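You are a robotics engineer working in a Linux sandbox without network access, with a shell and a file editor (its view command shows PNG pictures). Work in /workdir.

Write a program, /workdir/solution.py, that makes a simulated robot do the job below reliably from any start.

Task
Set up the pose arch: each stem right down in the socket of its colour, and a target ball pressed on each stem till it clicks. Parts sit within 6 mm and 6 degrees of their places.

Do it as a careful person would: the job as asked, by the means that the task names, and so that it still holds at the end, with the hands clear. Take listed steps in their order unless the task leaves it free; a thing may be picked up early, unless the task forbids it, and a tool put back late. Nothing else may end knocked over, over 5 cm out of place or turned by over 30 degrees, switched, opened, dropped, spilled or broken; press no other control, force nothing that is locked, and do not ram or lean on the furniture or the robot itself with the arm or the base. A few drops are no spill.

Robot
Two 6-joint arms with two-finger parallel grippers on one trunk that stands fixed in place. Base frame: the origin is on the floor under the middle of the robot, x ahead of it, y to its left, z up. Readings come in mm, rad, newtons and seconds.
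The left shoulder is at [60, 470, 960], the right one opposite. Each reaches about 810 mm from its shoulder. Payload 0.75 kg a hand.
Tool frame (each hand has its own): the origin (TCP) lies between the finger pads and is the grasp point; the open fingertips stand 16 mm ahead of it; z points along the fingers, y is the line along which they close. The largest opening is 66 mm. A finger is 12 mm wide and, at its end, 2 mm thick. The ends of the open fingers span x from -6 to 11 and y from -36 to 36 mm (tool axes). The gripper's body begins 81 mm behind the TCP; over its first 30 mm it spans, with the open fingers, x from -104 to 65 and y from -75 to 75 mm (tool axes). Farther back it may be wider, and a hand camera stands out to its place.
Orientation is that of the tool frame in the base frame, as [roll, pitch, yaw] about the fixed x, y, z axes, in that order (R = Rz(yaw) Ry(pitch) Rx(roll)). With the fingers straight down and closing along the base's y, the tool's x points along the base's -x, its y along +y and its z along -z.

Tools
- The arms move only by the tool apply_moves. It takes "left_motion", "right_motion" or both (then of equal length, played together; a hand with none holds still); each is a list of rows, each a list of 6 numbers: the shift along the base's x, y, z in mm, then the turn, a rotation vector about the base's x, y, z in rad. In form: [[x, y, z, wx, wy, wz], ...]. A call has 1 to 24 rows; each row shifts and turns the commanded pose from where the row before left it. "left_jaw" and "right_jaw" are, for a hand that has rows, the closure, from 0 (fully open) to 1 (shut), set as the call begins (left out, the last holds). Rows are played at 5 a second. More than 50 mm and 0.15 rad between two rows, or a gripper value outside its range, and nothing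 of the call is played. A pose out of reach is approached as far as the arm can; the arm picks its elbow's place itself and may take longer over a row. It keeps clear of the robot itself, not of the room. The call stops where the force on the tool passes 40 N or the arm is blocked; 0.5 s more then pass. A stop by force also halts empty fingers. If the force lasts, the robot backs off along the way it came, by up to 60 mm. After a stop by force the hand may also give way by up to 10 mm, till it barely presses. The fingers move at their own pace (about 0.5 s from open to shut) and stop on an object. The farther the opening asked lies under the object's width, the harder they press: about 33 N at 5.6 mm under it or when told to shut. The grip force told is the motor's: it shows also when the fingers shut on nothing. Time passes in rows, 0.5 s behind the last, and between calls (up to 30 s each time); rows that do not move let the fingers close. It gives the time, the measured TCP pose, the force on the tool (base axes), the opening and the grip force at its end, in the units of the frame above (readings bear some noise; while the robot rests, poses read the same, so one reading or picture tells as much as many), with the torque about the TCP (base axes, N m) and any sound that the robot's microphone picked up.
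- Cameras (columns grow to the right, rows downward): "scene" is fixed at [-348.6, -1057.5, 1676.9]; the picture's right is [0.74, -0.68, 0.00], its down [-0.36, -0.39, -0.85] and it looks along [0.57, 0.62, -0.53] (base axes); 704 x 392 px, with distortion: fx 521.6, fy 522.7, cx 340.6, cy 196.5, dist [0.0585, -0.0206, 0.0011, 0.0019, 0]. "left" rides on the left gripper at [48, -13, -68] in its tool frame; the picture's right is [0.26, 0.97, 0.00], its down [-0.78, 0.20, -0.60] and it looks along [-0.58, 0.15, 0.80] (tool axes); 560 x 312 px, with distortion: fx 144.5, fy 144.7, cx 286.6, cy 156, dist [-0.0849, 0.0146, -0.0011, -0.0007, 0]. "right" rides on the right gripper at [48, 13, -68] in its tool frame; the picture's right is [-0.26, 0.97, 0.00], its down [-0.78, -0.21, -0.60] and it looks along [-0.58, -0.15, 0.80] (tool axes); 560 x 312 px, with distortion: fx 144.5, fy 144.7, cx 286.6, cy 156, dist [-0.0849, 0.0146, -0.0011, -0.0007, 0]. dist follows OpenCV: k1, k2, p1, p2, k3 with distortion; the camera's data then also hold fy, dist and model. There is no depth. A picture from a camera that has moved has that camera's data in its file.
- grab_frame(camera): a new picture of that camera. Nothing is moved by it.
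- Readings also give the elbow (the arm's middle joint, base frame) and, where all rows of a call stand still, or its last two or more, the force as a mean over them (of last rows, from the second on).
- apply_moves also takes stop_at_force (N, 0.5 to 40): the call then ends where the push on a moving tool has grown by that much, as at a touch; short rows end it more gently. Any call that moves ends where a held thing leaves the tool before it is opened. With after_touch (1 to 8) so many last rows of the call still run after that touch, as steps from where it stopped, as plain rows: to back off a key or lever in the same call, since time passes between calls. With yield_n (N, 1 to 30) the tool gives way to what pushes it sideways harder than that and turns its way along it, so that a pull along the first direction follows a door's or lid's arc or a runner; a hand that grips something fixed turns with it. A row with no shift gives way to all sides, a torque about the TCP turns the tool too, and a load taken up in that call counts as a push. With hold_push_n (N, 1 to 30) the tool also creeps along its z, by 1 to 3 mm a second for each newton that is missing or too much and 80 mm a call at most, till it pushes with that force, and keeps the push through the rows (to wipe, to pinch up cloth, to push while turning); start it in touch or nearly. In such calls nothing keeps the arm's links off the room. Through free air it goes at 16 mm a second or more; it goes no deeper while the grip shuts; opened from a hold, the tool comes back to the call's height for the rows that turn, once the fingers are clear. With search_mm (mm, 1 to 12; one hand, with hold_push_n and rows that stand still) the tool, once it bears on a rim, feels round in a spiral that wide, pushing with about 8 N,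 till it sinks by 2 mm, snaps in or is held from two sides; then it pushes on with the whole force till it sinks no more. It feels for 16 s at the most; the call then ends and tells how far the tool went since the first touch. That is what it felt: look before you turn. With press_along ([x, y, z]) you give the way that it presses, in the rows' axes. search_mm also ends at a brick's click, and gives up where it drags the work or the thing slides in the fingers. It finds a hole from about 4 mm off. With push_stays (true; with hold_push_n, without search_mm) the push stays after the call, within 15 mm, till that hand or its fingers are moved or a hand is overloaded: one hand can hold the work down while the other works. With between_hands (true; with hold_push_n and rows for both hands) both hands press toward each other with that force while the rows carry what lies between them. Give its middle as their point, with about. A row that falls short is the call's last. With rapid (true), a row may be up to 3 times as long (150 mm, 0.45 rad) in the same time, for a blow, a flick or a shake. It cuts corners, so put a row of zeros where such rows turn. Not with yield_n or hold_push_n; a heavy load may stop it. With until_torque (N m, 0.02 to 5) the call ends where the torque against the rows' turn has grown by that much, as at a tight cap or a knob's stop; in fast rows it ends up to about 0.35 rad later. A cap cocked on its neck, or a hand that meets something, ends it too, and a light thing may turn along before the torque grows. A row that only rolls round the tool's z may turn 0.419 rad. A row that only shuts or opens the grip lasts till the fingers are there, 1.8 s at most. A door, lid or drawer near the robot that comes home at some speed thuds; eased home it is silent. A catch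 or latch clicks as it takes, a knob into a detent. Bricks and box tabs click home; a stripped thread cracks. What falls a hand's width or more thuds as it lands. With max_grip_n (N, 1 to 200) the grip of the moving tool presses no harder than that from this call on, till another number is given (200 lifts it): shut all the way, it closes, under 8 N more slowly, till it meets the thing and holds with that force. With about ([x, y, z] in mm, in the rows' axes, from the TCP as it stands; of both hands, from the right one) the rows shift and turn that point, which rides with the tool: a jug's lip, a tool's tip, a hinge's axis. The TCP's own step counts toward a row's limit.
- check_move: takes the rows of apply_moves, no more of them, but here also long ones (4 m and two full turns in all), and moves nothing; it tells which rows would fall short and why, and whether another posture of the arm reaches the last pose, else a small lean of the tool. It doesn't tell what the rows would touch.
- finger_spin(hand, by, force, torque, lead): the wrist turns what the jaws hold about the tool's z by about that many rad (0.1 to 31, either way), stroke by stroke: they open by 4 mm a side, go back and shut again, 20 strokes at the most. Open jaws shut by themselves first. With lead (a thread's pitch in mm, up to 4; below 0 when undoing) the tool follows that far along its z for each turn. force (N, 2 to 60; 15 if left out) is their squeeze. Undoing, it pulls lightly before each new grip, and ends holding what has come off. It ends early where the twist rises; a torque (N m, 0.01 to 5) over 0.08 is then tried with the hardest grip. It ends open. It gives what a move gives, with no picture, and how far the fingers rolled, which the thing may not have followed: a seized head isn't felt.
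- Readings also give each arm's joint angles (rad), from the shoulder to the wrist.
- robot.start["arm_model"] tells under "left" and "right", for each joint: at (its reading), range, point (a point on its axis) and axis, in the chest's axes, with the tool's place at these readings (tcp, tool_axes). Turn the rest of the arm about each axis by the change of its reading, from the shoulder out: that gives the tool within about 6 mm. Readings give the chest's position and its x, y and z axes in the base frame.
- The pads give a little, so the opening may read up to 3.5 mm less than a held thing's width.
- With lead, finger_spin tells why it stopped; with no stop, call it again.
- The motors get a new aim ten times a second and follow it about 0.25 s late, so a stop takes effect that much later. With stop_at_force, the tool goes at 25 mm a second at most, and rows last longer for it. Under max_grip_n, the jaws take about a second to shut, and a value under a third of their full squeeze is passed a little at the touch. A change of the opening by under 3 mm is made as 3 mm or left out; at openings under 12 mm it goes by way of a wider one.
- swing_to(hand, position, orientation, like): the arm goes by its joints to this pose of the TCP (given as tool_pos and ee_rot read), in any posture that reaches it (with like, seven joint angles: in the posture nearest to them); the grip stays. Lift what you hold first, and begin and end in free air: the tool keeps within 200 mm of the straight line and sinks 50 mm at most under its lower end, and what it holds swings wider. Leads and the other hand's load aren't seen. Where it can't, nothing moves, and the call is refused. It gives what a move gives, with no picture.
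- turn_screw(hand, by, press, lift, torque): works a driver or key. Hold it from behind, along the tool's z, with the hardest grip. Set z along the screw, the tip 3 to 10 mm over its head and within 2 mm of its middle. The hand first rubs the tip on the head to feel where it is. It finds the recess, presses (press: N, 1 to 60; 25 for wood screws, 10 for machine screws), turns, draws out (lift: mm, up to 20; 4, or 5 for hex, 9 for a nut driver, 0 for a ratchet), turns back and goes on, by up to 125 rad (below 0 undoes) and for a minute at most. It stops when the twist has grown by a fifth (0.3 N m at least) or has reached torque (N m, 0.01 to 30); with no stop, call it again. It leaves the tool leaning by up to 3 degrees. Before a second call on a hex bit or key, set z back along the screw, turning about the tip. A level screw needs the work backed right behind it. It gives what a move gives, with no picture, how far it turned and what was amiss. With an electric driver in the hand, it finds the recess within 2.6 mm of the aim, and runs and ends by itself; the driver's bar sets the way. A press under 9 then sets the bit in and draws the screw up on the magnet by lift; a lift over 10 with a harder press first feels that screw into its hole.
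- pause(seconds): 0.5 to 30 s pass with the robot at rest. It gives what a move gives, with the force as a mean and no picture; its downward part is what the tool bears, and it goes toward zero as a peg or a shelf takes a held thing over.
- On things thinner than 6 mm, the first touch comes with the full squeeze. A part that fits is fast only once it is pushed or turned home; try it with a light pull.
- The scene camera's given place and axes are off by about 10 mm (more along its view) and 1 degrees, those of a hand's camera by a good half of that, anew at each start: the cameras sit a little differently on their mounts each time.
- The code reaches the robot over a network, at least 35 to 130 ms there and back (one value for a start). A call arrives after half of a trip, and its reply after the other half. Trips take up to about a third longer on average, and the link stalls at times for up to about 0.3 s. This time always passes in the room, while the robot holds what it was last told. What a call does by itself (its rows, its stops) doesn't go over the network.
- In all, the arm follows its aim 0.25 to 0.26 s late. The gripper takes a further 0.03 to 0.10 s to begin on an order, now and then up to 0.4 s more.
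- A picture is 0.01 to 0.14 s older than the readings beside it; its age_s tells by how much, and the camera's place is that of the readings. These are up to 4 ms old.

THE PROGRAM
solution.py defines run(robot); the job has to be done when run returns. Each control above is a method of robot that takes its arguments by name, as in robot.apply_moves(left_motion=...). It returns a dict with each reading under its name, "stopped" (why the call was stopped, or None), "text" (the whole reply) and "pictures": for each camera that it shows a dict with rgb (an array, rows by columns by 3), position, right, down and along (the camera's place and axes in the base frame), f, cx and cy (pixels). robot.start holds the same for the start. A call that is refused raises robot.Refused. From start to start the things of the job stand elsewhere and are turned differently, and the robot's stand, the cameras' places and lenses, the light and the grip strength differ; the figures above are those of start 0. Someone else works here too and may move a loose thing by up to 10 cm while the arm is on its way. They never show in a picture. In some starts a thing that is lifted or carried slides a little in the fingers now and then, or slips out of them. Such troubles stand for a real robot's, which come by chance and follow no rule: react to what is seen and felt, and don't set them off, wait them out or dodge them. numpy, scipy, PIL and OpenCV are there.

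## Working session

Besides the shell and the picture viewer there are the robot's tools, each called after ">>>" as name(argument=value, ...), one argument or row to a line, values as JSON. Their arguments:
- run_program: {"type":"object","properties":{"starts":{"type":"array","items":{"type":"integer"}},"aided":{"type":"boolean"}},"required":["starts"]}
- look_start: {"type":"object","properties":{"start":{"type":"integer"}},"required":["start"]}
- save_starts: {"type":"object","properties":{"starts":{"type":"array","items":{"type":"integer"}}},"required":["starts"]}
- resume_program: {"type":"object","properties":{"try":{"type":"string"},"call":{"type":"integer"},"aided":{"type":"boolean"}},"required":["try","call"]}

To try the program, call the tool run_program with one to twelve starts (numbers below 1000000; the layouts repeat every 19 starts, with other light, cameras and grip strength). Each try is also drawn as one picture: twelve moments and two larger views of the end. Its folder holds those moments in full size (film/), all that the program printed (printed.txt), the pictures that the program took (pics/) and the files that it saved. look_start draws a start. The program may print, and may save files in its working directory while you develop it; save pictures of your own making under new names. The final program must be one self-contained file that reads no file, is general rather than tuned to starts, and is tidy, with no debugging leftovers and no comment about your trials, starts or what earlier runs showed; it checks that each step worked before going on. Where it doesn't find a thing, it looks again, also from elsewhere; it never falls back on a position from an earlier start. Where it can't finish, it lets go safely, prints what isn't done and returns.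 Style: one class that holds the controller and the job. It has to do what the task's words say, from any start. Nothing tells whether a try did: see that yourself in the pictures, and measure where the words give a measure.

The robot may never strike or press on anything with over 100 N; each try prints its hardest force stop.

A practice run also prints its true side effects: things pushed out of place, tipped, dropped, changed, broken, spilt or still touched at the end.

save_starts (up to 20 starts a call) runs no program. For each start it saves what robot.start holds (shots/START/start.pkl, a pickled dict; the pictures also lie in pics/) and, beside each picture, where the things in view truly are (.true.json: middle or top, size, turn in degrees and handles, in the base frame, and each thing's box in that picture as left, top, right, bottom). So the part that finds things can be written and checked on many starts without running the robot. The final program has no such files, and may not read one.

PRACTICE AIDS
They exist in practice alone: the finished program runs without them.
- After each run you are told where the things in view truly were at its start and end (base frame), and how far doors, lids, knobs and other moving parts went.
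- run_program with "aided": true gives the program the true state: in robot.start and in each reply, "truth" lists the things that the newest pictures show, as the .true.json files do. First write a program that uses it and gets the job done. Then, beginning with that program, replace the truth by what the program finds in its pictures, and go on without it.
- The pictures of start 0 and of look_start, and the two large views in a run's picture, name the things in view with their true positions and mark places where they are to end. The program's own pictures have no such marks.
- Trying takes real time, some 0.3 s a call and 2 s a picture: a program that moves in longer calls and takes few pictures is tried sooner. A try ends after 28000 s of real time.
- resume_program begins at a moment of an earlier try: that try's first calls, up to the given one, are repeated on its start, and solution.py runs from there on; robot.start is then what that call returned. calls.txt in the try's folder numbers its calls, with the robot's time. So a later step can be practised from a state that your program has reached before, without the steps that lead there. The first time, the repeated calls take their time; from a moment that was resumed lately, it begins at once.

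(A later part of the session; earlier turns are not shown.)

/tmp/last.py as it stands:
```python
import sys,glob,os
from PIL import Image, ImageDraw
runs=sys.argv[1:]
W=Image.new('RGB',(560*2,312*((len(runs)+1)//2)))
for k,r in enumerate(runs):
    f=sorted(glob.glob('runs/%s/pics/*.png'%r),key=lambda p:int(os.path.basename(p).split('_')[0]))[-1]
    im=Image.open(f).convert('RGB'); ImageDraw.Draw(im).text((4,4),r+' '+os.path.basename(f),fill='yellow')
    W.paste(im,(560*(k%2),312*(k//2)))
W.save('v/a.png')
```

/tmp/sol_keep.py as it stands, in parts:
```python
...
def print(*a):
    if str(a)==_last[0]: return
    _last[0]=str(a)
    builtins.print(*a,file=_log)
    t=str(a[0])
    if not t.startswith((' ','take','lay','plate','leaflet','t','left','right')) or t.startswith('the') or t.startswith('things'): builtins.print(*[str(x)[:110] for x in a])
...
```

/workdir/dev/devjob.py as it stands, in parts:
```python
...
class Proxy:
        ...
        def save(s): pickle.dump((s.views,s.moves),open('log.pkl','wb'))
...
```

View /workdir/v/a.png

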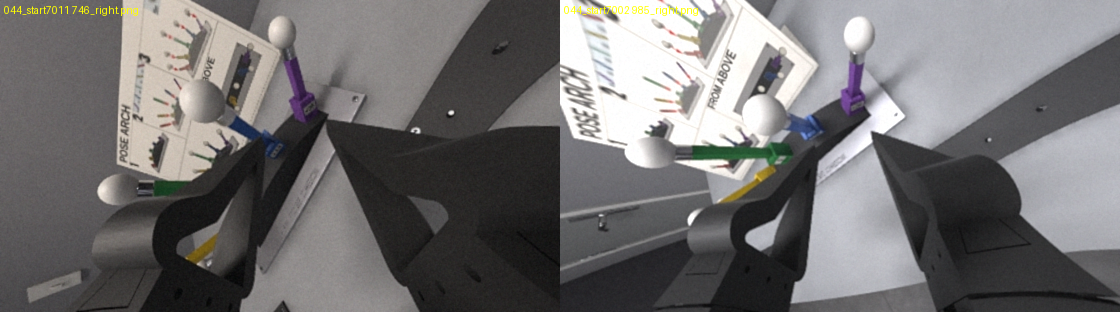

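>>> run_program(
  starts=[81700,81701,81702,81703,81704,81705,81706,81707,81708,81709],
)

```text
start 81700: the program ran to its end; ended at 931 s after 676 calls; force stops 0; side effects: none; picture: runs/045_start81700/film.png
truly, at the start (base frame, mm): red stem middle [420.0, 225.0, 788.0], turned -90.0 degrees; yellow stem middle [420.0, 360.0, 798.0], turned -90.0 degrees; green stem middle [420.0, 180.0, 808.0], turned -90.0 degrees; blue stem middle [420.0, 270.0, 798.0], turned -90.0 degrees; purple stem middle [420.0, 315.0, 788.0], turned -90.0 degrees; target ball middle [425.0, -65.0, 753.0], turned 165.0 degrees; target ball middle [524.0, -237.0, 752.0], turned -175.0 degrees; target ball middle [536.0, -266.0, 753.0], turned 131.0 degrees; target ball middle [595.0, -310.0, 753.0], turned 128.0 degrees; target ball middle [612.0, -479.0, 753.0], turned 84.0 degrees
truly, at the end (base frame, mm): red stem middle [561.0, 131.0, 799.0], turned 90.0 degrees; yellow stem middle [542.0, 62.0, 842.0], turned -90.0 degrees; green stem middle [560.0, -20.0, 868.0], turned -90.0 degrees; target ball middle [560.0, -20.0, 940.0], turned 179.0 degrees; target ball middle [521.0, 82.0, 897.0], turned 106.0 degrees; target ball middle [562.0, 163.0, 840.0], turned 162.0 degrees
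The pose arch is set up.

start 81701: the program ran to its end; ended at 902 s after 657 calls; force stops 0; side effects: none; picture: runs/045_start81701/film.png
truly, at the start (base frame, mm): red stem middle [370.0, 125.0, 788.0], turned -90.0 degrees; yellow stem middle [370.0, 260.0, 798.0], turned -90.0 degrees; green stem middle [370.0, 80.0, 808.0], turned -90.0 degrees; blue stem middle [370.0, 170.0, 798.0], turned -90.0 degrees; purple stem middle [370.0, 215.0, 788.0], turned -90.0 degrees; target ball middle [393.0, -146.0, 753.0], turned -114.0 degrees; target ball middle [418.0, -273.0, 753.0], turned 33.0 degrees; target ball middle [500.0, -433.0, 753.0], turned 110.0 degrees; target ball middle [435.0, -415.0, 753.0], turned -36.0 degrees; target ball middle [304.0, -364.0, 753.0], turned 152.0 degrees
truly, at the end (base frame, mm): red stem middle [511.0, 31.0, 799.0], turned -90.0 degrees; yellow stem middle [492.0, -38.0, 842.0], turned -91.0 degrees; green stem middle [510.0, -120.0, 868.0], turned -90.0 degrees; blue stem middle [492.0, -202.0, 842.0], turned 174.0 degrees; purple stem middle [510.0, -271.0, 799.0], turned -90.0 degrees; target ball middle [510.0, -120.0, 940.0], turned 173.0 degrees; target ball middle [471.0, -222.0, 897.0], turned -105.0 degrees; target ball middle [511.0, -303.0, 840.0], turned -177.0 degrees; target ball middle [512.0, 63.0, 840.0], turned -176.0 degrees; target ball middle [471.0, -18.0, 897.0], turned -148.0 degrees
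The pose arch is set up.

start 81702: the program ran to its end; ended at 1031 s after 759 calls; force stops 0; side effects: none; picture: runs/045_start81702/film.png
truly, at the start (base frame, mm): red stem middle [370.0, 225.0, 788.0], turned -90.0 degrees; yellow stem middle [370.0, 360.0, 798.0], turned -90.0 degrees; green stem middle [370.0, 180.0, 808.0], turned -90.0 degrees; blue stem middle [370.0, 270.0, 798.0], turned -90.0 degrees; purple stem middle [370.0, 315.0, 788.0], turned -90.0 degrees; target ball middle [335.0, -82.0, 753.0], turned 10.0 degrees; target ball middle [461.0, -233.0, 753.0], turned 73.0 degrees; target ball middle [302.0, -233.0, 753.0], turned -94.0 degrees; target ball middle [553.0, -303.0, 753.0], turned 116.0 degrees; target ball middle [278.0, -406.0, 753.0], turned 114.0 degrees
truly, at the end (base frame, mm): red stem middle [510.0, 131.0, 799.0], turned 90.0 degrees; yellow stem middle [492.0, 62.0, 842.0], turned -90.0 degrees; green stem middle [510.0, -20.0, 868.0], turned 180.0 degrees; blue stem middle [492.0, -102.0, 842.0], turned -6.0 degrees; purple stem middle [509.0, -171.0, 799.0], turned -1.0 degrees; target ball middle [510.0, -20.0, 940.0], turned 172.0 degrees; target ball middle [471.0, -122.0, 897.0], turned 130.0 degrees; target ball middle [471.0, 82.0, 897.0], turned -152.0 degrees; target ball middle [508.0, -203.0, 840.0], turned 173.0 degrees; target ball middle [511.0, 163.0, 840.0], turned 173.0 degrees
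the green stem lies otherwise than planned for
things near the ball aren't where they were
The pose arch is set up.

start 81703: the program ran to its end; ended at 914 s after 687 calls; force stops 0; side effects: none; picture: runs/045_start81703/film.png
truly, at the start (base frame, mm): red stem middle [320.0, 225.0, 788.0], turned -90.0 degrees; yellow stem middle [320.0, 360.0, 798.0], turned -90.0 degrees; green stem middle [320.0, 180.0, 808.0], turned -90.0 degrees; blue stem middle [320.0, 270.0, 798.0], turned -90.0 degrees; purple stem middle [320.0, 315.0, 788.0], turned -90.0 degrees; target ball middle [349.0, -50.0, 753.0], turned 39.0 degrees; target ball middle [267.0, -123.0, 753.0], turned 82.0 degrees; target ball middle [300.0, -291.0, 759.0], turned -66.0 degrees; target ball middle [476.0, -307.0, 753.0], turned 151.0 degrees; target ball middle [357.0, -374.0, 753.0], turned 99.0 degrees
truly, at the end (base frame, mm): red stem middle [460.0, 131.0, 799.0], turned 90.0 degrees; yellow stem middle [442.0, 62.0, 842.0], turned 6.0 degrees; green stem middle [460.0, -20.0, 868.0], turned 0.0 degrees; blue stem middle [442.0, -102.0, 842.0], turned -6.0 degrees; purple stem middle [460.0, -171.0, 799.0], turned -90.0 degrees; target ball middle [460.0, -20.0, 940.0], turned -98.0 degrees; target ball middle [421.0, -122.0, 897.0], turned 150.0 degrees; target ball middle [421.0, 82.0, 897.0], turned -151.0 degrees; target ball middle [460.0, -203.0, 840.0], turned -179.0 degrees; target ball middle [460.0, 163.0, 840.0], turned -162.0 degrees
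The pose arch is set up.

start 81704: the program ran to its end; ended at 1028 s after 736 calls; force stops 0; side effects: none; picture: runs/045_start81704/film.png
truly, at the start (base frame, mm): red stem middle [420.0, 175.0, 788.0], turned -90.0 degrees; yellow stem middle [420.0, 310.0, 798.0], turned -90.0 degrees; green stem middle [420.0, 130.0, 808.0], turned -90.0 degrees; blue stem middle [420.0, 220.0, 798.0], turned -90.0 degrees; purple stem middle [420.0, 265.0, 788.0], turned -90.0 degrees; target ball middle [365.0, -268.0, 753.0], turned -115.0 degrees; target ball middle [539.0, -317.0, 753.0], turned 12.0 degrees; target ball middle [472.0, -383.0, 752.0], turned -32.0 degrees; target ball middle [514.0, -398.0, 753.0], turned 136.0 degrees; target ball middle [349.0, -485.0, 753.0], turned 126.0 degrees
truly, at the end (base frame, mm): red stem middle [560.0, 81.0, 799.0], turned 90.0 degrees; yellow stem middle [542.0, 12.0, 842.0], turned -90.0 degrees; green stem middle [560.0, -70.0, 868.0], turned -90.0 degrees; blue stem middle [542.0, -152.0, 842.0], turned -6.0 degrees; purple stem middle [560.0, -221.0, 799.0], turned 0.0 degrees; target ball middle [521.0, -172.0, 897.0], turned -149.0 degrees; target ball middle [560.0, -70.0, 940.0], turned -79.0 degrees; target ball middle [521.0, 32.0, 897.0], turned 56.0 degrees; target ball middle [560.0, -253.0, 840.0], turned 172.0 degrees; target ball middle [561.0, 113.0, 840.0], turned 134.0 degrees
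The pose arch is set up.

start 81705: the program ran to its end; ended at 1052 s after 786 calls; force stops 0; side effects: none; picture: runs/045_start81705/film.png
truly, at the start (base frame, mm): red stem middle [370.0, 275.0, 788.0], turned -90.0 degrees; yellow stem middle [370.0, 410.0, 798.0], turned -90.0 degrees; green stem middle [370.0, 230.0, 808.0], turned -90.0 degrees; blue stem middle [370.0, 320.0, 798.0], turned -90.0 degrees; purple stem middle [370.0, 365.0, 788.0], turned -90.0 degrees; target ball middle [284.0, -63.0, 753.0], turned 162.0 degrees; target ball middle [450.0, -240.0, 753.0], turned 123.0 degrees; target ball middle [370.0, -250.0, 765.0], turned 90.0 degrees; target ball middle [290.0, -210.0, 753.0], turned 88.0 degrees; target ball middle [263.0, -263.0, 752.0], turned 95.0 degrees; leaflet middle [764.0, -8.0, 873.0], turned -80.0 degrees
truly, at the end (base frame, mm): red stem middle [510.0, 181.0, 799.0], turned 90.0 degrees; yellow stem middle [492.0, 112.0, 842.0], turned -90.0 degrees; green stem middle [510.0, 30.0, 868.0], turned -90.0 degrees; blue stem middle [492.0, -52.0, 842.0], turned -6.0 degrees; purple stem middle [510.0, -121.0, 799.0], turned 0.0 degrees; target ball middle [510.0, 30.0, 940.0], turned -164.0 degrees; target ball middle [471.0, -72.0, 897.0], turned 160.0 degrees; target ball middle [471.0, 131.0, 897.0], turned 6.0 degrees; target ball middle [511.0, -153.0, 840.0], turned -143.0 degrees; target ball middle [511.0, 213.0, 840.0], turned -47.0 degrees
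the ball slid as it was lifted
The pose arch is set up.

start 81706: the program ran to its end; ended at 1110 s after 763 calls; force stops 0; side effects: none; picture: runs/045_start81706/film.png
truly, at the start (base frame, mm): red stem middle [320.0, 225.0, 788.0], turned -90.0 degrees; yellow stem middle [320.0, 360.0, 798.0], turned -90.0 degrees; green stem middle [320.0, 180.0, 808.0], turned -90.0 degrees; blue stem middle [320.0, 270.0, 798.0], turned -90.0 degrees; purple stem middle [320.0, 315.0, 788.0], turned -90.0 degrees; target ball middle [269.0, -113.0, 753.0], turned -95.0 degrees; target ball middle [439.0, -254.0, 753.0], turned -30.0 degrees; target ball middle [475.0, -311.0, 753.0], turned 66.0 degrees; target ball middle [407.0, -391.0, 753.0], turned 154.0 degrees; target ball middle [275.0, -423.0, 753.0], turned 86.0 degrees
truly, at the end (base frame, mm): red stem middle [460.0, 131.0, 799.0], turned 90.0 degrees; yellow stem middle [442.0, 62.0, 842.0], turned 6.0 degrees; green stem middle [460.0, -20.0, 868.0], turned 0.0 degrees; blue stem middle [442.0, -102.0, 842.0], turned 174.0 degrees; purple stem middle [460.0, -171.0, 799.0], turned 0.0 degrees; target ball middle [460.0, -20.0, 940.0], turned 105.0 degrees; target ball middle [421.0, -122.0, 897.0], turned 143.0 degrees; target ball middle [421.0, 82.0, 897.0], turned -139.0 degrees; target ball middle [459.0, -203.0, 840.0], turned -177.0 degrees; target ball middle [460.0, 163.0, 840.0], turned -164.0 degrees
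the ball slid as it was lifted
The pose arch is set up.

start 81707: the program ran to its end; ended at 998 s after 745 calls; force stops 0; side effects: none; picture: runs/045_start81707/film.png
truly, at the start (base frame, mm): red stem middle [370.0, 175.0, 788.0], turned -90.0 degrees; yellow stem middle [370.0, 310.0, 798.0], turned -90.0 degrees; green stem middle [370.0, 130.0, 808.0], turned -90.0 degrees; blue stem middle [370.0, 220.0, 798.0], turned -90.0 degrees; purple stem middle [370.0, 265.0, 788.0], turned -90.0 degrees; target ball middle [282.0, -271.0, 753.0], turned -129.0 degrees; target ball middle [352.0, -294.0, 759.0], turned -69.0 degrees; target ball middle [358.0, -354.0, 759.0], turned 68.0 degrees; target ball middle [481.0, -305.0, 753.0], turned 1.0 degrees; target ball middle [300.0, -422.0, 753.0], turned -41.0 degrees
truly, at the end (base frame, mm): red stem middle [510.0, 81.0, 799.0], turned 90.0 degrees; yellow stem middle [492.0, 12.0, 842.0], turned -90.0 degrees; green stem middle [510.0, -70.0, 868.0], turned -90.0 degrees; blue stem middle [492.0, -152.0, 842.0], turned -6.0 degrees; purple stem middle [510.0, -221.0, 799.0], turned 0.0 degrees; target ball middle [471.0, 32.0, 897.0], turned -150.0 degrees; target ball middle [471.0, -172.0, 897.0], turned 135.0 degrees; target ball middle [511.0, -253.0, 840.0], turned 179.0 degrees; target ball middle [510.0, -70.0, 940.0], turned -105.0 degrees; target ball middle [509.0, 113.0, 840.0], turned 164.0 degrees
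the ball lies otherwise than planned for
the ball lies otherwise than planned for
The pose arch is set up.

start 81708: the program ran to its end; ended at 950 s after 692 calls; force stops 0; side effects: none; picture: runs/045_start81708/film.png
truly, at the start (base frame, mm): red stem middle [420.0, 275.0, 788.0], turned -90.0 degrees; yellow stem middle [420.0, 410.0, 798.0], turned -90.0 degrees; green stem middle [420.0, 230.0, 808.0], turned -90.0 degrees; blue stem middle [420.0, 320.0, 798.0], turned -90.0 degrees; purple stem middle [420.0, 365.0, 788.0], turned -90.0 degrees; target ball middle [483.0, -213.0, 753.0], turned -44.0 degrees; target ball middle [343.0, -212.0, 753.0], turned -15.0 degrees; target ball middle [383.0, -266.0, 754.0], turned 121.0 degrees; target ball middle [336.0, -358.0, 753.0], turned 175.0 degrees; target ball middle [477.0, -379.0, 753.0], turned -43.0 degrees; leaflet middle [748.0, -108.0, 873.0], turned -93.0 degrees
truly, at the end (base frame, mm): red stem middle [560.0, 181.0, 799.0], turned 90.0 degrees; yellow stem middle [542.0, 112.0, 842.0], turned -90.0 degrees; green stem middle [560.0, 30.0, 868.0], turned -91.0 degrees; blue stem middle [542.0, -52.0, 842.0], turned -6.0 degrees; purple stem middle [560.0, -121.0, 799.0], turned 0.0 degrees; target ball middle [560.0, 30.0, 940.0], turned -170.0 degrees; target ball middle [521.0, -72.0, 897.0], turned -91.0 degrees; target ball middle [521.0, 132.0, 897.0], turned -84.0 degrees; target ball middle [559.0, 213.0, 840.0], turned 175.0 degrees; target ball middle [560.0, -153.0, 840.0], turned -21.0 degrees
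The pose arch is set up.

start 81709: the program ran to its end; ended at 1254 s after 904 calls; force stops 0; side effects: none; picture: runs/045_start81709/film.png
truly, at the start (base frame, mm): red stem middle [470.0, 325.0, 788.0], turned -90.0 degrees; yellow stem middle [470.0, 460.0, 798.0], turned -90.0 degrees; green stem middle [470.0, 280.0, 808.0], turned -90.0 degrees; blue stem middle [470.0, 370.0, 798.0], turned -90.0 degrees; purple stem middle [470.0, 415.0, 788.0], turned -90.0 degrees; target ball middle [414.0, 65.0, 753.0], turned 44.0 degrees; target ball middle [403.0, -203.0, 753.0], turned 75.0 degrees; target ball middle [592.0, -231.0, 753.0], turned 6.0 degrees; target ball middle [452.0, -262.0, 759.0], turned -14.0 degrees; target ball middle [542.0, -358.0, 753.0], turned -91.0 degrees
truly, at the end (base frame, mm): red stem middle [610.0, 231.0, 799.0], turned 180.0 degrees; yellow stem middle [592.0, 163.0, 842.0], turned -90.0 degrees; green stem middle [610.0, 80.0, 868.0], turned -90.0 degrees; blue stem middle [592.0, -2.0, 842.0], turned -6.0 degrees; purple stem middle [610.0, -71.0, 799.0], turned 0.0 degrees; target ball middle [610.0, 80.0, 940.0], turned 177.0 degrees; target ball middle [571.0, 182.0, 897.0], turned -141.0 degrees; target ball middle [571.0, -22.0, 897.0], turned -100.0 degrees; target ball middle [610.0, -103.0, 840.0], turned 164.0 degrees; target ball middle [610.0, 263.0, 840.0], turned -180.0 degrees
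The pose arch is set up.
```

```bash
cd /workdir && md5sum solution.py /tmp/final_candidate.py runs/045_start81700/solution.py && python /tmp/last.py 045_start81700 045_start81702
```

```text
b62474f344f66ba4c65d1327e9b01e96  solution.py
b62474f344f66ba4c65d1327e9b01e96  /tmp/final_candidate.py
b62474f344f66ba4c65d1327e9b01e96  runs/045_start81700/solution.py
```

View /workdir/v/a.png

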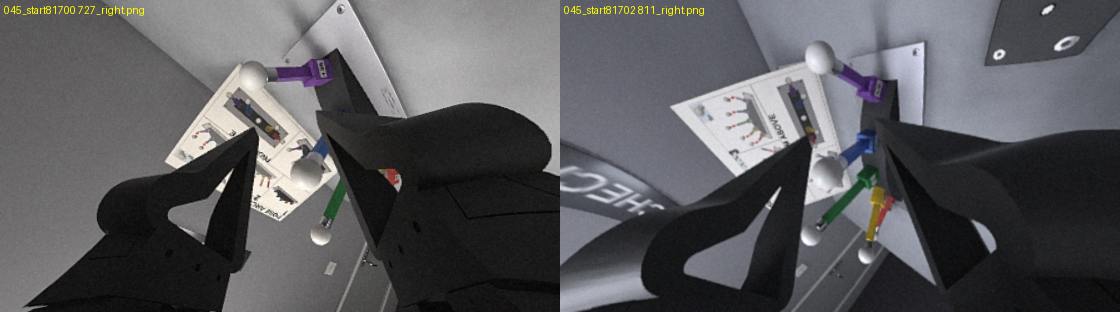

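View /workdir/runs/045_start81700/film.png

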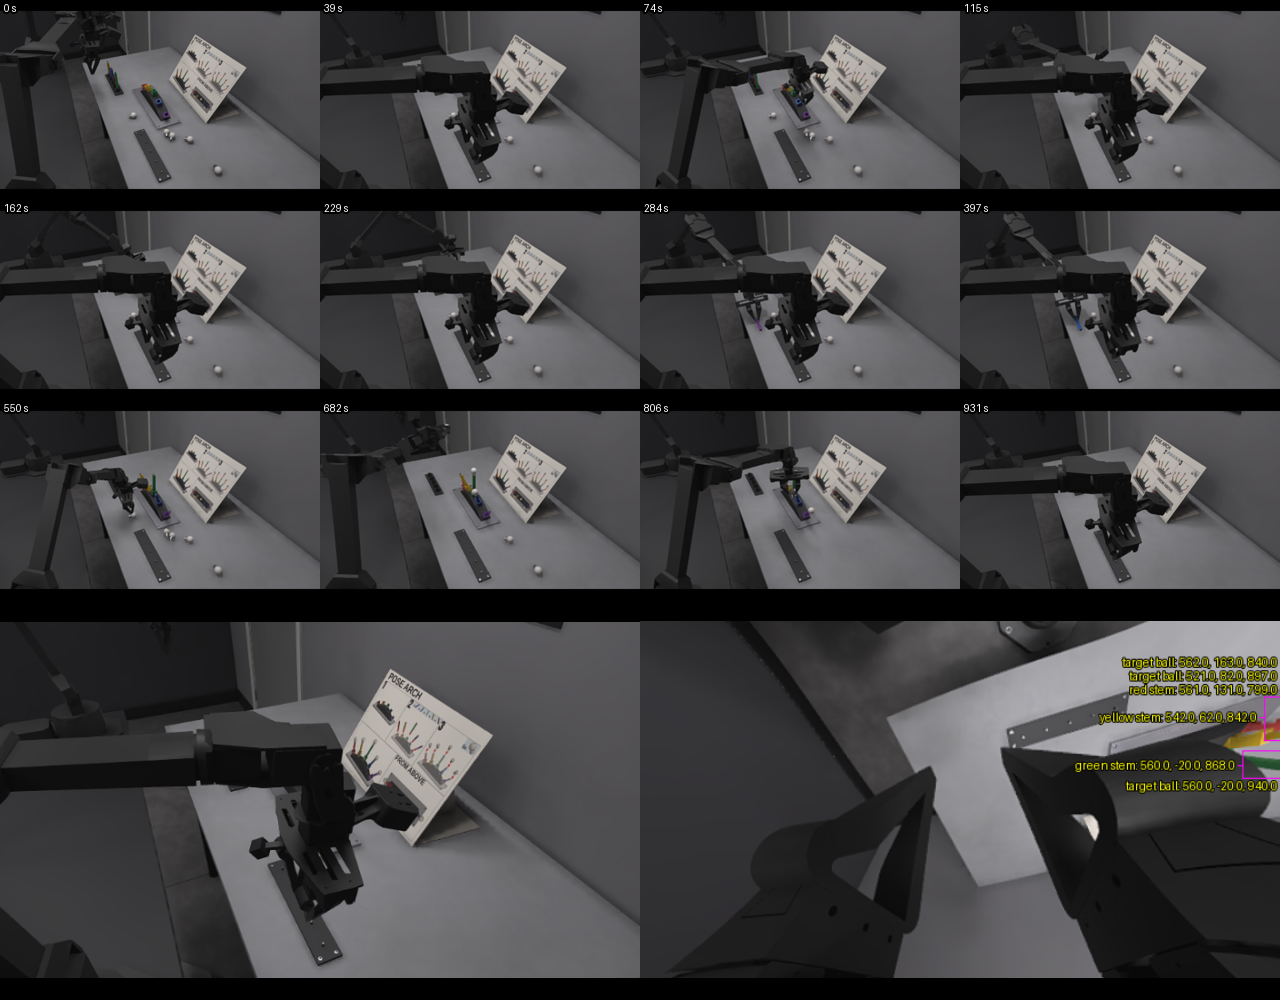

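>>> run_program(
  starts=[81710,81711,81712,81713,81714,81715,81716,81717,81718,81719],
)

```text
start 81710: the program ran to its end; ended at 1015 s after 713 calls; force stops 0; side effects: none; picture: runs/046_start81710/film.png
truly, at the start (base frame, mm): red stem middle [420.0, 275.0, 788.0], turned -90.0 degrees; yellow stem middle [420.0, 410.0, 798.0], turned -90.0 degrees; green stem middle [420.0, 230.0, 808.0], turned -90.0 degrees; blue stem middle [420.0, 320.0, 798.0], turned -90.0 degrees; purple stem middle [420.0, 365.0, 788.0], turned -90.0 degrees; target ball middle [487.0, -104.0, 755.0], turned -130.0 degrees; target ball middle [517.0, -226.0, 752.0], turned -85.0 degrees; target ball middle [524.0, -184.0, 752.0], turned 51.0 degrees; target ball middle [601.0, -338.0, 753.0], turned 124.0 degrees; target ball middle [548.0, -435.0, 753.0], turned 164.0 degrees
truly, at the end (base frame, mm): red stem middle [560.0, 181.0, 799.0], turned 90.0 degrees; yellow stem middle [542.0, 112.0, 842.0], turned -91.0 degrees; green stem middle [560.0, 30.0, 868.0], turned -90.0 degrees; blue stem middle [542.0, -52.0, 842.0], turned -6.0 degrees; purple stem middle [560.0, -121.0, 799.0], turned 0.0 degrees; target ball middle [560.0, 30.0, 940.0], turned -162.0 degrees; target ball middle [521.0, 132.0, 897.0], turned -121.0 degrees; target ball middle [521.0, -72.0, 897.0], turned 142.0 degrees; target ball middle [560.0, -153.0, 840.0], turned -176.0 degrees; target ball middle [561.0, 213.0, 840.0], turned 177.0 degrees
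The pose arch is set up.

start 81711: the program ran to its end; ended at 1037 s after 746 calls; force stops 0; side effects: none; picture: runs/046_start81711/film.png
truly, at the start (base frame, mm): red stem middle [420.0, 325.0, 788.0], turned -90.0 degrees; yellow stem middle [420.0, 460.0, 798.0], turned -90.0 degrees; green stem middle [420.0, 280.0, 808.0], turned -90.0 degrees; blue stem middle [420.0, 370.0, 798.0], turned -90.0 degrees; purple stem middle [420.0, 415.0, 788.0], turned -90.0 degrees; target ball middle [441.0, -14.0, 753.0], turned -171.0 degrees; target ball middle [339.0, -30.0, 753.0], turned -81.0 degrees; target ball middle [618.0, -209.0, 753.0], turned 131.0 degrees; target ball middle [345.0, -172.0, 753.0], turned 164.0 degrees; target ball middle [534.0, -261.0, 753.0], turned -89.0 degrees
truly, at the end (base frame, mm): red stem middle [560.0, 231.0, 799.0], turned 90.0 degrees; yellow stem middle [542.0, 162.0, 842.0], turned -91.0 degrees; green stem middle [560.0, 80.0, 868.0], turned -180.0 degrees; blue stem middle [542.0, -2.0, 842.0], turned -6.0 degrees; purple stem middle [560.0, -71.0, 799.0], turned 0.0 degrees; target ball middle [560.0, 80.0, 940.0], turned -158.0 degrees; target ball middle [521.0, -22.0, 897.0], turned 157.0 degrees; target ball middle [560.0, -103.0, 840.0], turned 176.0 degrees; target ball middle [521.0, 182.0, 897.0], turned -141.0 degrees; target ball middle [561.0, 263.0, 840.0], turned 179.0 degrees
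the ball lies otherwise than planned for
the ball lies otherwise than planned for
The pose arch is set up.

start 81712: the program ran to its end; ended at 1165 s after 837 calls; force stops 0; side effects: none; picture: runs/046_start81712/film.png
truly, at the start (base frame, mm): red stem middle [370.0, 175.0, 788.0], turned -90.0 degrees; yellow stem middle [370.0, 310.0, 798.0], turned -90.0 degrees; green stem middle [370.0, 130.0, 808.0], turned -90.0 degrees; blue stem middle [370.0, 220.0, 798.0], turned -90.0 degrees; purple stem middle [370.0, 265.0, 788.0], turned -90.0 degrees; target ball middle [524.0, -306.0, 753.0], turned 163.0 degrees; target ball middle [431.0, -336.0, 753.0], turned -99.0 degrees; target ball middle [279.0, -456.0, 753.0], turned 135.0 degrees; target ball middle [547.0, -468.0, 753.0], turned -147.0 degrees; target ball middle [575.0, -534.0, 753.0], turned 9.0 degrees; leaflet middle [716.0, -203.0, 873.0], turned -93.0 degrees
truly, at the end (base frame, mm): red stem middle [510.0, 81.0, 799.0], turned 180.0 degrees; yellow stem middle [492.0, 12.0, 842.0], turned 6.0 degrees; green stem middle [510.0, -70.0, 868.0], turned -90.0 degrees; blue stem middle [492.0, -152.0, 842.0], turned -6.0 degrees; purple stem middle [510.0, -221.0, 799.0], turned 0.0 degrees; target ball middle [510.0, -70.0, 940.0], turned 163.0 degrees; target ball middle [471.0, -172.0, 897.0], turned 154.0 degrees; target ball middle [511.0, 113.0, 840.0], turned -93.0 degrees; target ball middle [471.0, 32.0, 897.0], turned -141.0 degrees; target ball middle [511.0, -253.0, 840.0], turned -134.0 degrees
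things near the red stem aren't where they were
The pose arch is set up.

start 81713: the program ran to its end; ended at 956 s after 718 calls; force stops 0; side effects: none; picture: runs/046_start81713/film.png
truly, at the start (base frame, mm): red stem middle [420.0, 275.0, 788.0], turned -90.0 degrees; yellow stem middle [420.0, 410.0, 798.0], turned -90.0 degrees; green stem middle [420.0, 230.0, 808.0], turned -90.0 degrees; blue stem middle [420.0, 320.0, 798.0], turned -90.0 degrees; purple stem middle [420.0, 365.0, 788.0], turned -90.0 degrees; target ball middle [472.0, -63.0, 753.0], turned -104.0 degrees; target ball middle [335.0, -58.0, 753.0], turned -52.0 degrees; target ball middle [338.0, -247.0, 753.0], turned -142.0 degrees; target ball middle [435.0, -312.0, 759.0], turned 85.0 degrees; target ball middle [613.0, -298.0, 753.0], turned -67.0 degrees
truly, at the end (base frame, mm): red stem middle [561.0, 181.0, 799.0], turned 179.0 degrees; yellow stem middle [542.0, 112.0, 842.0], turned -91.0 degrees; green stem middle [560.0, 30.0, 868.0], turned -90.0 degrees; blue stem middle [542.0, -52.0, 842.0], turned -6.0 degrees; purple stem middle [560.0, -121.0, 799.0], turned 0.0 degrees; target ball middle [560.0, 30.0, 940.0], turned -95.0 degrees; target ball middle [521.0, -72.0, 897.0], turned -79.0 degrees; target ball middle [521.0, 132.0, 897.0], turned -134.0 degrees; target ball middle [562.0, 213.0, 840.0], turned -166.0 degrees; target ball middle [560.0, -153.0, 840.0], turned -163.0 degrees
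The pose arch is set up.

start 81714: the program ran to its end; ended at 1148 s after 840 calls; force stops 0; side effects: none; picture: runs/046_start81714/film.png
truly, at the start (base frame, mm): red stem middle [420.0, 275.0, 788.0], turned -90.0 degrees; yellow stem middle [420.0, 410.0, 798.0], turned -90.0 degrees; green stem middle [420.0, 230.0, 808.0], turned -90.0 degrees; blue stem middle [420.0, 320.0, 798.0], turned -90.0 degrees; purple stem middle [420.0, 365.0, 788.0], turned -90.0 degrees; target ball middle [426.0, -102.0, 754.0], turned 80.0 degrees; target ball middle [519.0, -192.0, 753.0], turned -76.0 degrees; target ball middle [337.0, -161.0, 753.0], turned -130.0 degrees; target ball middle [309.0, -343.0, 753.0], turned 173.0 degrees; target ball middle [348.0, -396.0, 753.0], turned -9.0 degrees
truly, at the end (base frame, mm): red stem middle [560.0, 181.0, 799.0], turned 90.0 degrees; yellow stem middle [542.0, 112.0, 842.0], turned -91.0 degrees; green stem middle [560.0, 30.0, 868.0], turned -91.0 degrees; blue stem middle [542.0, -52.0, 842.0], turned -6.0 degrees; purple stem middle [560.0, -121.0, 799.0], turned 0.0 degrees; target ball middle [521.0, -72.0, 897.0], turned -61.0 degrees; target ball middle [521.0, 132.0, 897.0], turned -128.0 degrees; target ball middle [560.0, -153.0, 840.0], turned -161.0 degrees; target ball middle [561.0, 213.0, 840.0], turned 175.0 degrees
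the ball lies otherwise than planned for
the ball has slid on the way
The pose arch is set up.

start 81715: the program ran to its end; ended at 931 s after 657 calls; force stops 0; side effects: none; picture: runs/046_start81715/film.png
truly, at the start (base frame, mm): red stem middle [420.0, 175.0, 788.0], turned -90.0 degrees; yellow stem middle [420.0, 310.0, 798.0], turned -90.0 degrees; green stem middle [420.0, 130.0, 808.0], turned -90.0 degrees; blue stem middle [420.0, 220.0, 798.0], turned -90.0 degrees; purple stem middle [420.0, 265.0, 788.0], turned -90.0 degrees; target ball middle [399.0, -173.0, 753.0], turned -102.0 degrees; target ball middle [326.0, -272.0, 753.0], turned -128.0 degrees; target ball middle [553.0, -304.0, 753.0], turned -82.0 degrees; target ball middle [620.0, -301.0, 753.0], turned -47.0 degrees; target ball middle [366.0, -389.0, 753.0], turned 180.0 degrees
truly, at the end (base frame, mm): red stem middle [561.0, 81.0, 799.0], turned 90.0 degrees; yellow stem middle [542.0, 12.0, 842.0], turned -90.0 degrees; green stem middle [560.0, -70.0, 868.0], turned -90.0 degrees; blue stem middle [542.0, -152.0, 842.0], turned -6.0 degrees; purple stem middle [560.0, -221.0, 799.0], turned 0.0 degrees; target ball middle [560.0, -70.0, 940.0], turned -178.0 degrees; target ball middle [561.0, -253.0, 840.0], turned -173.0 degrees; target ball middle [521.0, -171.0, 897.0], turned 136.0 degrees; target ball middle [521.0, 32.0, 897.0], turned -139.0 degrees; target ball middle [562.0, 113.0, 840.0], turned -152.0 degrees
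The pose arch is set up.

start 81716: the program ran to its end; ended at 981 s after 750 calls; force stops 0; side effects: none; picture: runs/046_start81716/film.png
truly, at the start (base frame, mm): red stem middle [370.0, 275.0, 788.0], turned -90.0 degrees; yellow stem middle [370.0, 410.0, 798.0], turned -90.0 degrees; green stem middle [370.0, 230.0, 808.0], turned -90.0 degrees; blue stem middle [370.0, 320.0, 798.0], turned -90.0 degrees; purple stem middle [370.0, 365.0, 788.0], turned -90.0 degrees; target ball middle [336.0, -14.0, 753.0], turned 132.0 degrees; target ball middle [355.0, -174.0, 759.0], turned 65.0 degrees; target ball middle [304.0, -236.0, 753.0], turned 8.0 degrees; target ball middle [506.0, -286.0, 753.0], turned -160.0 degrees; target ball middle [470.0, -229.0, 753.0], turned 20.0 degrees
truly, at the end (base frame, mm): red stem middle [510.0, 181.0, 799.0], turned 90.0 degrees; yellow stem middle [492.0, 112.0, 842.0], turned -91.0 degrees; green stem middle [510.0, 30.0, 868.0], turned 180.0 degrees; blue stem middle [492.0, -52.0, 842.0], turned -6.0 degrees; purple stem middle [510.0, -121.0, 799.0], turned 0.0 degrees; target ball middle [510.0, 30.0, 940.0], turned -173.0 degrees; target ball middle [471.0, -72.0, 897.0], turned 162.0 degrees; target ball middle [511.0, 213.0, 840.0], turned -179.0 degrees; target ball middle [511.0, -153.0, 840.0], turned -174.0 degrees; target ball middle [471.0, 132.0, 897.0], turned -159.0 degrees
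the ball slid as it was lifted
The pose arch is set up.

start 81717: the program ran to its end; ended at 1156 s after 849 calls; force stops 0; side effects: none; picture: runs/046_start81717/film.png
truly, at the start (base frame, mm): red stem middle [470.0, 225.0, 788.0], turned -90.0 degrees; yellow stem middle [470.0, 360.0, 798.0], turned -90.0 degrees; green stem middle [470.0, 180.0, 808.0], turned -90.0 degrees; blue stem middle [470.0, 270.0, 798.0], turned -90.0 degrees; purple stem middle [470.0, 315.0, 788.0], turned -90.0 degrees; target ball middle [474.0, -68.0, 753.0], turned -136.0 degrees; target ball middle [589.0, -287.0, 753.0], turned -119.0 degrees; target ball middle [409.0, -330.0, 753.0], turned -14.0 degrees; target ball middle [406.0, -395.0, 753.0], turned 10.0 degrees; target ball middle [597.0, -381.0, 753.0], turned 44.0 degrees
truly, at the end (base frame, mm): red stem middle [610.0, 131.0, 799.0], turned 90.0 degrees; yellow stem middle [592.0, 62.0, 842.0], turned 6.0 degrees; green stem middle [610.0, -20.0, 868.0], turned -90.0 degrees; blue stem middle [592.0, -102.0, 842.0], turned -6.0 degrees; purple stem middle [610.0, -171.0, 799.0], turned -180.0 degrees; target ball middle [610.0, -20.0, 940.0], turned -160.0 degrees; target ball middle [571.0, -122.0, 897.0], turned -84.0 degrees; target ball middle [571.0, 82.0, 897.0], turned -148.0 degrees; target ball middle [610.0, 163.0, 840.0], turned 152.0 degrees; target ball middle [610.0, -203.0, 840.0], turned 173.0 degrees
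the right arm stopped in row 9 (right hand): the held thing left the tool; the commanded pose is now the measured one
the ball has slid on the way
the ball slid as it was lifted
The pose arch is set up.

start 81718: the program ran to its end; ended at 926 s after 697 calls; force stops 0; side effects: none; picture: runs/046_start81718/film.png
truly, at the start (base frame, mm): red stem middle [370.0, 275.0, 788.0], turned -90.0 degrees; yellow stem middle [370.0, 410.0, 798.0], turned -90.0 degrees; green stem middle [370.0, 230.0, 808.0], turned -90.0 degrees; blue stem middle [370.0, 320.0, 798.0], turned -90.0 degrees; purple stem middle [370.0, 365.0, 788.0], turned -90.0 degrees; target ball middle [295.0, -119.0, 753.0], turned 59.0 degrees; target ball middle [390.0, -171.0, 758.0], turned 5.0 degrees; target ball middle [581.0, -251.0, 753.0], turned -40.0 degrees; target ball middle [331.0, -318.0, 753.0], turned 37.0 degrees; target ball middle [292.0, -322.0, 753.0], turned 139.0 degrees
truly, at the end (base frame, mm): red stem middle [510.0, 181.0, 799.0], turned 90.0 degrees; yellow stem middle [492.0, 112.0, 842.0], turned -90.0 degrees; green stem middle [510.0, 30.0, 868.0], turned 180.0 degrees; blue stem middle [492.0, -52.0, 842.0], turned -6.0 degrees; target ball middle [471.0, 132.0, 897.0], turned -122.0 degrees; target ball middle [509.0, 213.0, 840.0], turned -136.0 degrees
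the ball lies otherwise than planned for
the ball lies otherwise than planned for
The pose arch is set up.

start 81719: the program ran to its end; ended at 989 s after 740 calls; force stops 0; side effects: none; picture: runs/046_start81719/film.png
truly, at the start (base frame, mm): red stem middle [420.0, 225.0, 788.0], turned -90.0 degrees; yellow stem middle [420.0, 360.0, 798.0], turned -90.0 degrees; green stem middle [420.0, 180.0, 808.0], turned -90.0 degrees; blue stem middle [420.0, 270.0, 798.0], turned -90.0 degrees; purple stem middle [420.0, 315.0, 788.0], turned -90.0 degrees; target ball middle [426.0, -65.0, 753.0], turned 165.0 degrees; target ball middle [525.0, -237.0, 752.0], turned -175.0 degrees; target ball middle [536.0, -266.0, 753.0], turned 131.0 degrees; target ball middle [595.0, -309.0, 753.0], turned 128.0 degrees
truly, at the end (base frame, mm): red stem middle [561.0, 131.0, 799.0], turned 90.0 degrees; yellow stem middle [542.0, 62.0, 842.0], turned -90.0 degrees; green stem middle [560.0, -20.0, 868.0], turned -90.0 degrees; blue stem middle [542.0, -102.0, 842.0], turned -6.0 degrees; purple stem middle [560.0, -171.0, 799.0], turned 0.0 degrees; target ball middle [560.0, -20.0, 940.0], turned 180.0 degrees; target ball middle [521.0, -122.0, 897.0], turned 128.0 degrees; target ball middle [521.0, 82.0, 897.0], turned 94.0 degrees; target ball middle [560.0, -203.0, 840.0], turned -175.0 degrees; target ball middle [562.0, 163.0, 840.0], turned 163.0 degrees
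The pose arch is set up.
```

```bash
cd /workdir && python - <<'EOF'
import glob,os
from PIL import Image, ImageDraw
W=Image.new('RGB',(560*3,312*2))
for j,r in enumerate(['046_start81714','046_start81718']):
    fs=sorted(glob.glob('runs/%s/pics/*.png'%r),key=lambda p:int(os.path.basename(p).split('_')[0]))[-3:]
    for k,f in enumerate(fs):
        im=Image.open(f).convert('RGB'); ImageDraw.Draw(im).text((4,4),r+' '+os.path.basename(f),fill='yellow')
        W.paste(im,(560*k,312*j))
W.save('v/a.png')
EOF
head -4 runs/046_start81717/calls.txt | cut -c1-200; grep -n -i "left the tool\|stopped\|thud" runs/046_start81717/calls.txt | cut -c1-220 | head; for d in runs/045_* runs/046_*; do echo -n "${d##*start}:$(grep -c -i 'snap\|click' $d/calls.txt) "; done; echo; cat runs/04[56]_*/printed.txt | sort | uniq -c; md5sum solution.py
```

```text
1 3.4 s apply_moves
2 4.2 s swing_to
3 7.8 s apply_moves
4 8.5 s swing_to
81700:0 81701:0 81702:0 81703:0 81704:0 81705:0 81706:0 81707:0 81708:0 81709:0 81710:0 81711:0 81712:0 81713:0 81714:0 81715:0 81716:0 81717:0 81718:0 81719:0 
     20 The pose arch is set up.
      2 the ball has slid on the way
      7 the ball lies otherwise than planned for
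      4 the ball slid as it was lifted
      1 the green stem lies otherwise than planned for
      1 the right arm stopped in row 9 (right hand): the held thing left the tool; the commanded pose is now the measured one
      1 things near the ball aren't where they were
      1 things near the red stem aren't where they were
b62474f344f66ba4c65d1327e9b01e96  solution.py
```

View /workdir/v/a.png

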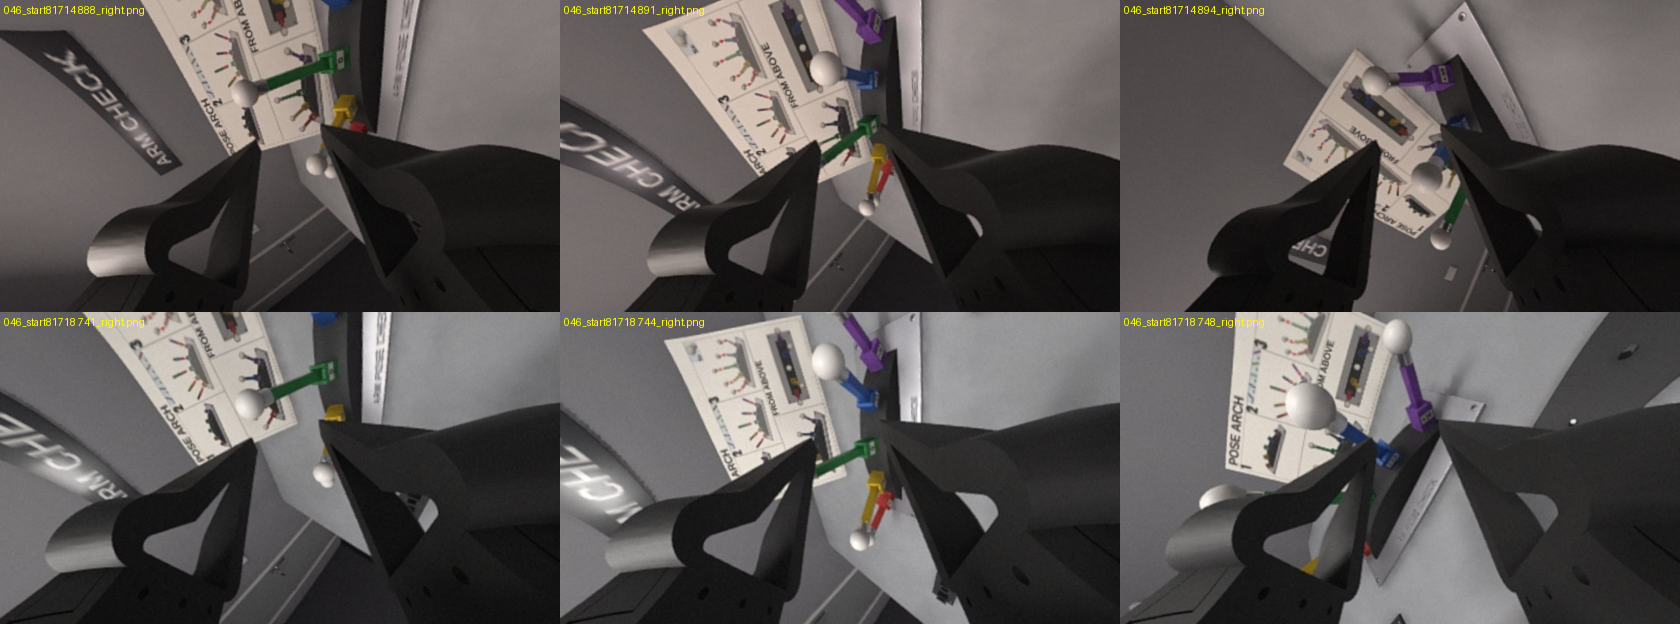

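View /workdir/runs/046_start81717/film.png

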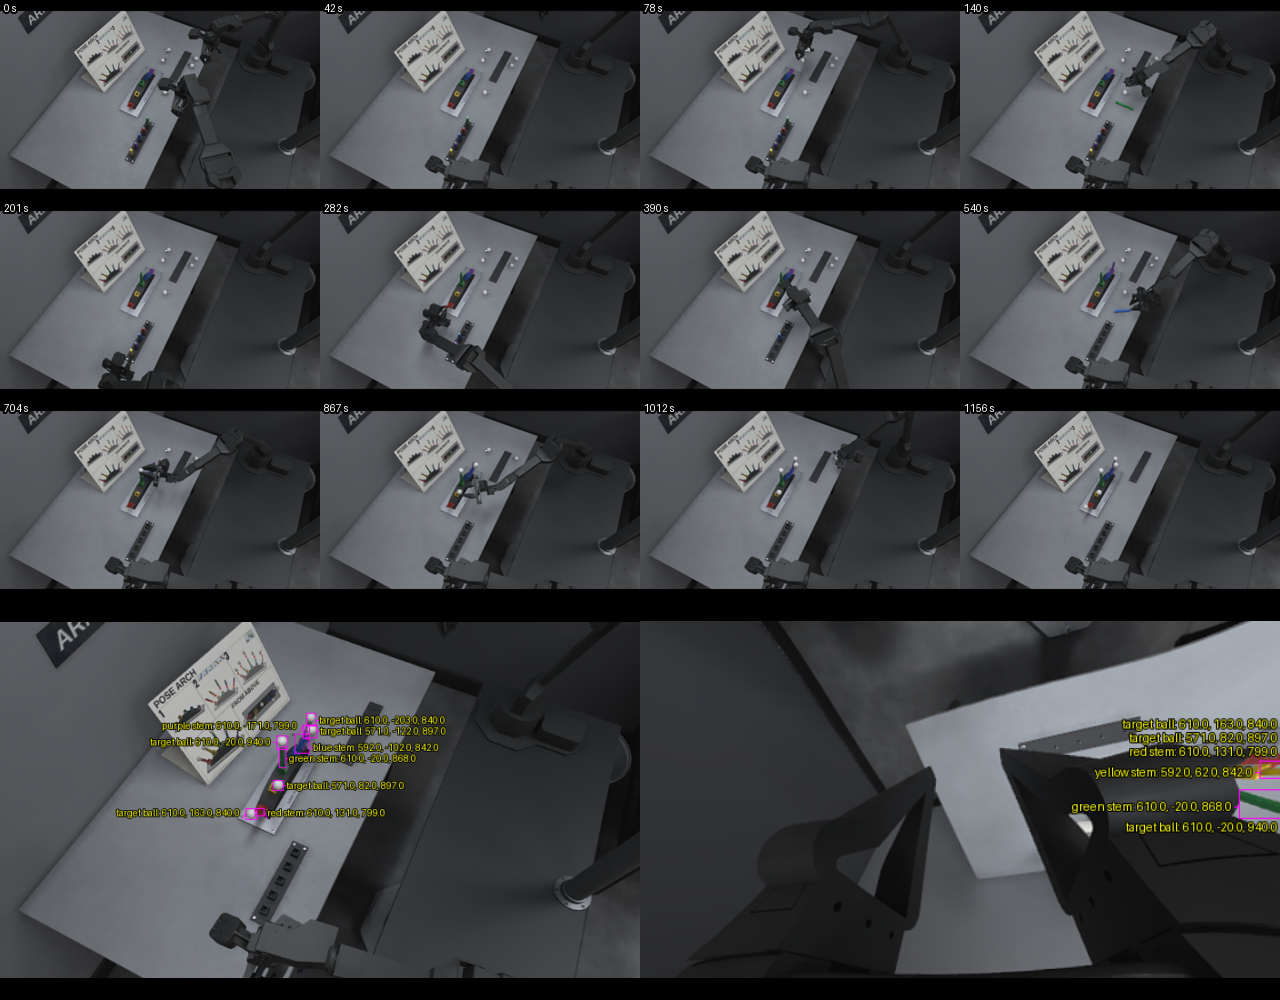

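```bash
cd /workdir && md5sum solution.py /tmp/final_candidate.py && python3 -c "import ast;ast.parse(open('solution.py').read());print('parses')" && grep -nE "open\(|truth|DBG|pickle|imwrite|\.save\(" solution.py; grep -nE "^(class|def|import|from) " solution.py; wc -l solution.py
```

```text
b62474f344f66ba4c65d1327e9b01e96  solution.py
b62474f344f66ba4c65d1327e9b01e96  /tmp/final_candidate.py
parses
9:from contextlib import suppress
10:from itertools import product
11:from types import SimpleNamespace as Record
13:import cv2
14:import numpy as np
15:from numpy.linalg import inv, norm
16:from scipy.ndimage import gaussian_filter, gaussian_filter1d, maximum_filter
17:from scipy.optimize import least_squares
18:from scipy.spatial import ConvexHull, cKDTree
19:from scipy.spatial.transform import Rotation
60:def shift(x=0.0, y=0.0, z=0.0):
66:def turn(axis, degrees):
74:def from_step(steps):
82:def to_step(poses):
86:def carry(pose, points):
91:def unit(vectors):
95:def angle(a, b):
99:def pointing(place, axis):
104:def spread(mm, degrees):
114:def links(hand, q):
126:def postures(hand, poses):
143:def nearest_posture(hand, pose, near):
148:def ease(q):
154:def weight(hand, q):
165:def lattice(xs, ys, zs):
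170:def box(x, y, z):
175:def cylinder(radius, low, high):
180:def sphere(radius, count):
188:def solid(corners, look=None):
200:def socket_mouth(colour):
206:def arch_solids():
213:def rack_cup(colour):
218:def rack_solids():
223:def stem_solids(colour):
230:def ball_solids():
236:def finger_section(z, width, side, margin=0.0):
244:def finger_solids(width):
251:def hand_points(width):
261:def distances(points, body, reach):
272:def colour_cast(pictures):
280:def surroundings(layer):
285:def develop(picture, pose, cast):
306:def project(view, points):
317:def rays(view, pixels):
324:def in_frame(view, pixels, margin=3):
328:def sample(layer, pixels):
336:def hidden(view, points, things):
354:def outline(view, thing, blockers, spacing=2.5):
388:def find_edges(view, marks, reach):
413:def placed(thing, pose):
417:def search(sights, thing, pivot, doubt):
440:def fit(sights, thing, pivot, doubt, reaches=(5, 4, 3, 2)):
474:def match(sights, thing, pivot, doubt):
479:def fixture_candidates(view, thing, count=4):
497:def best_placement(views, poses, corners, layer):
511:def painted(view, colour, points, blockers):
519:def resting_poses(view, pixels, length, table, count=6000):
532:def limb(view, centres, radii, count=24):
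541:def roundness(view, centres):
548:def ball_candidates(view, table, blockers):
561:def locate_sphere(views, centre, doubt):
577:def collar_evidence(view, centre, ways):
601:def mask_out(view, things):
611:def likeliest(ways, evidence):
617:def held_stem(sights, stem, grip):
631:def held_ball(sights, ball, grip, down):
663:def grip_at(slant, depth, height=0.0, skew=0.0):
668:def new_stem(colour, crowned=False):
692:def new_ball(centre):
704:def among(thing, things):
708:def in_view(part, grip):
714:def about_to_fall(part, grip):
719:def way_out(part):
724:def nearest_spin(part, pose, like):
731:def centred(part, grip):
743:class PoseArchJob:
1810:def run(robot):
1811 solution.py
```

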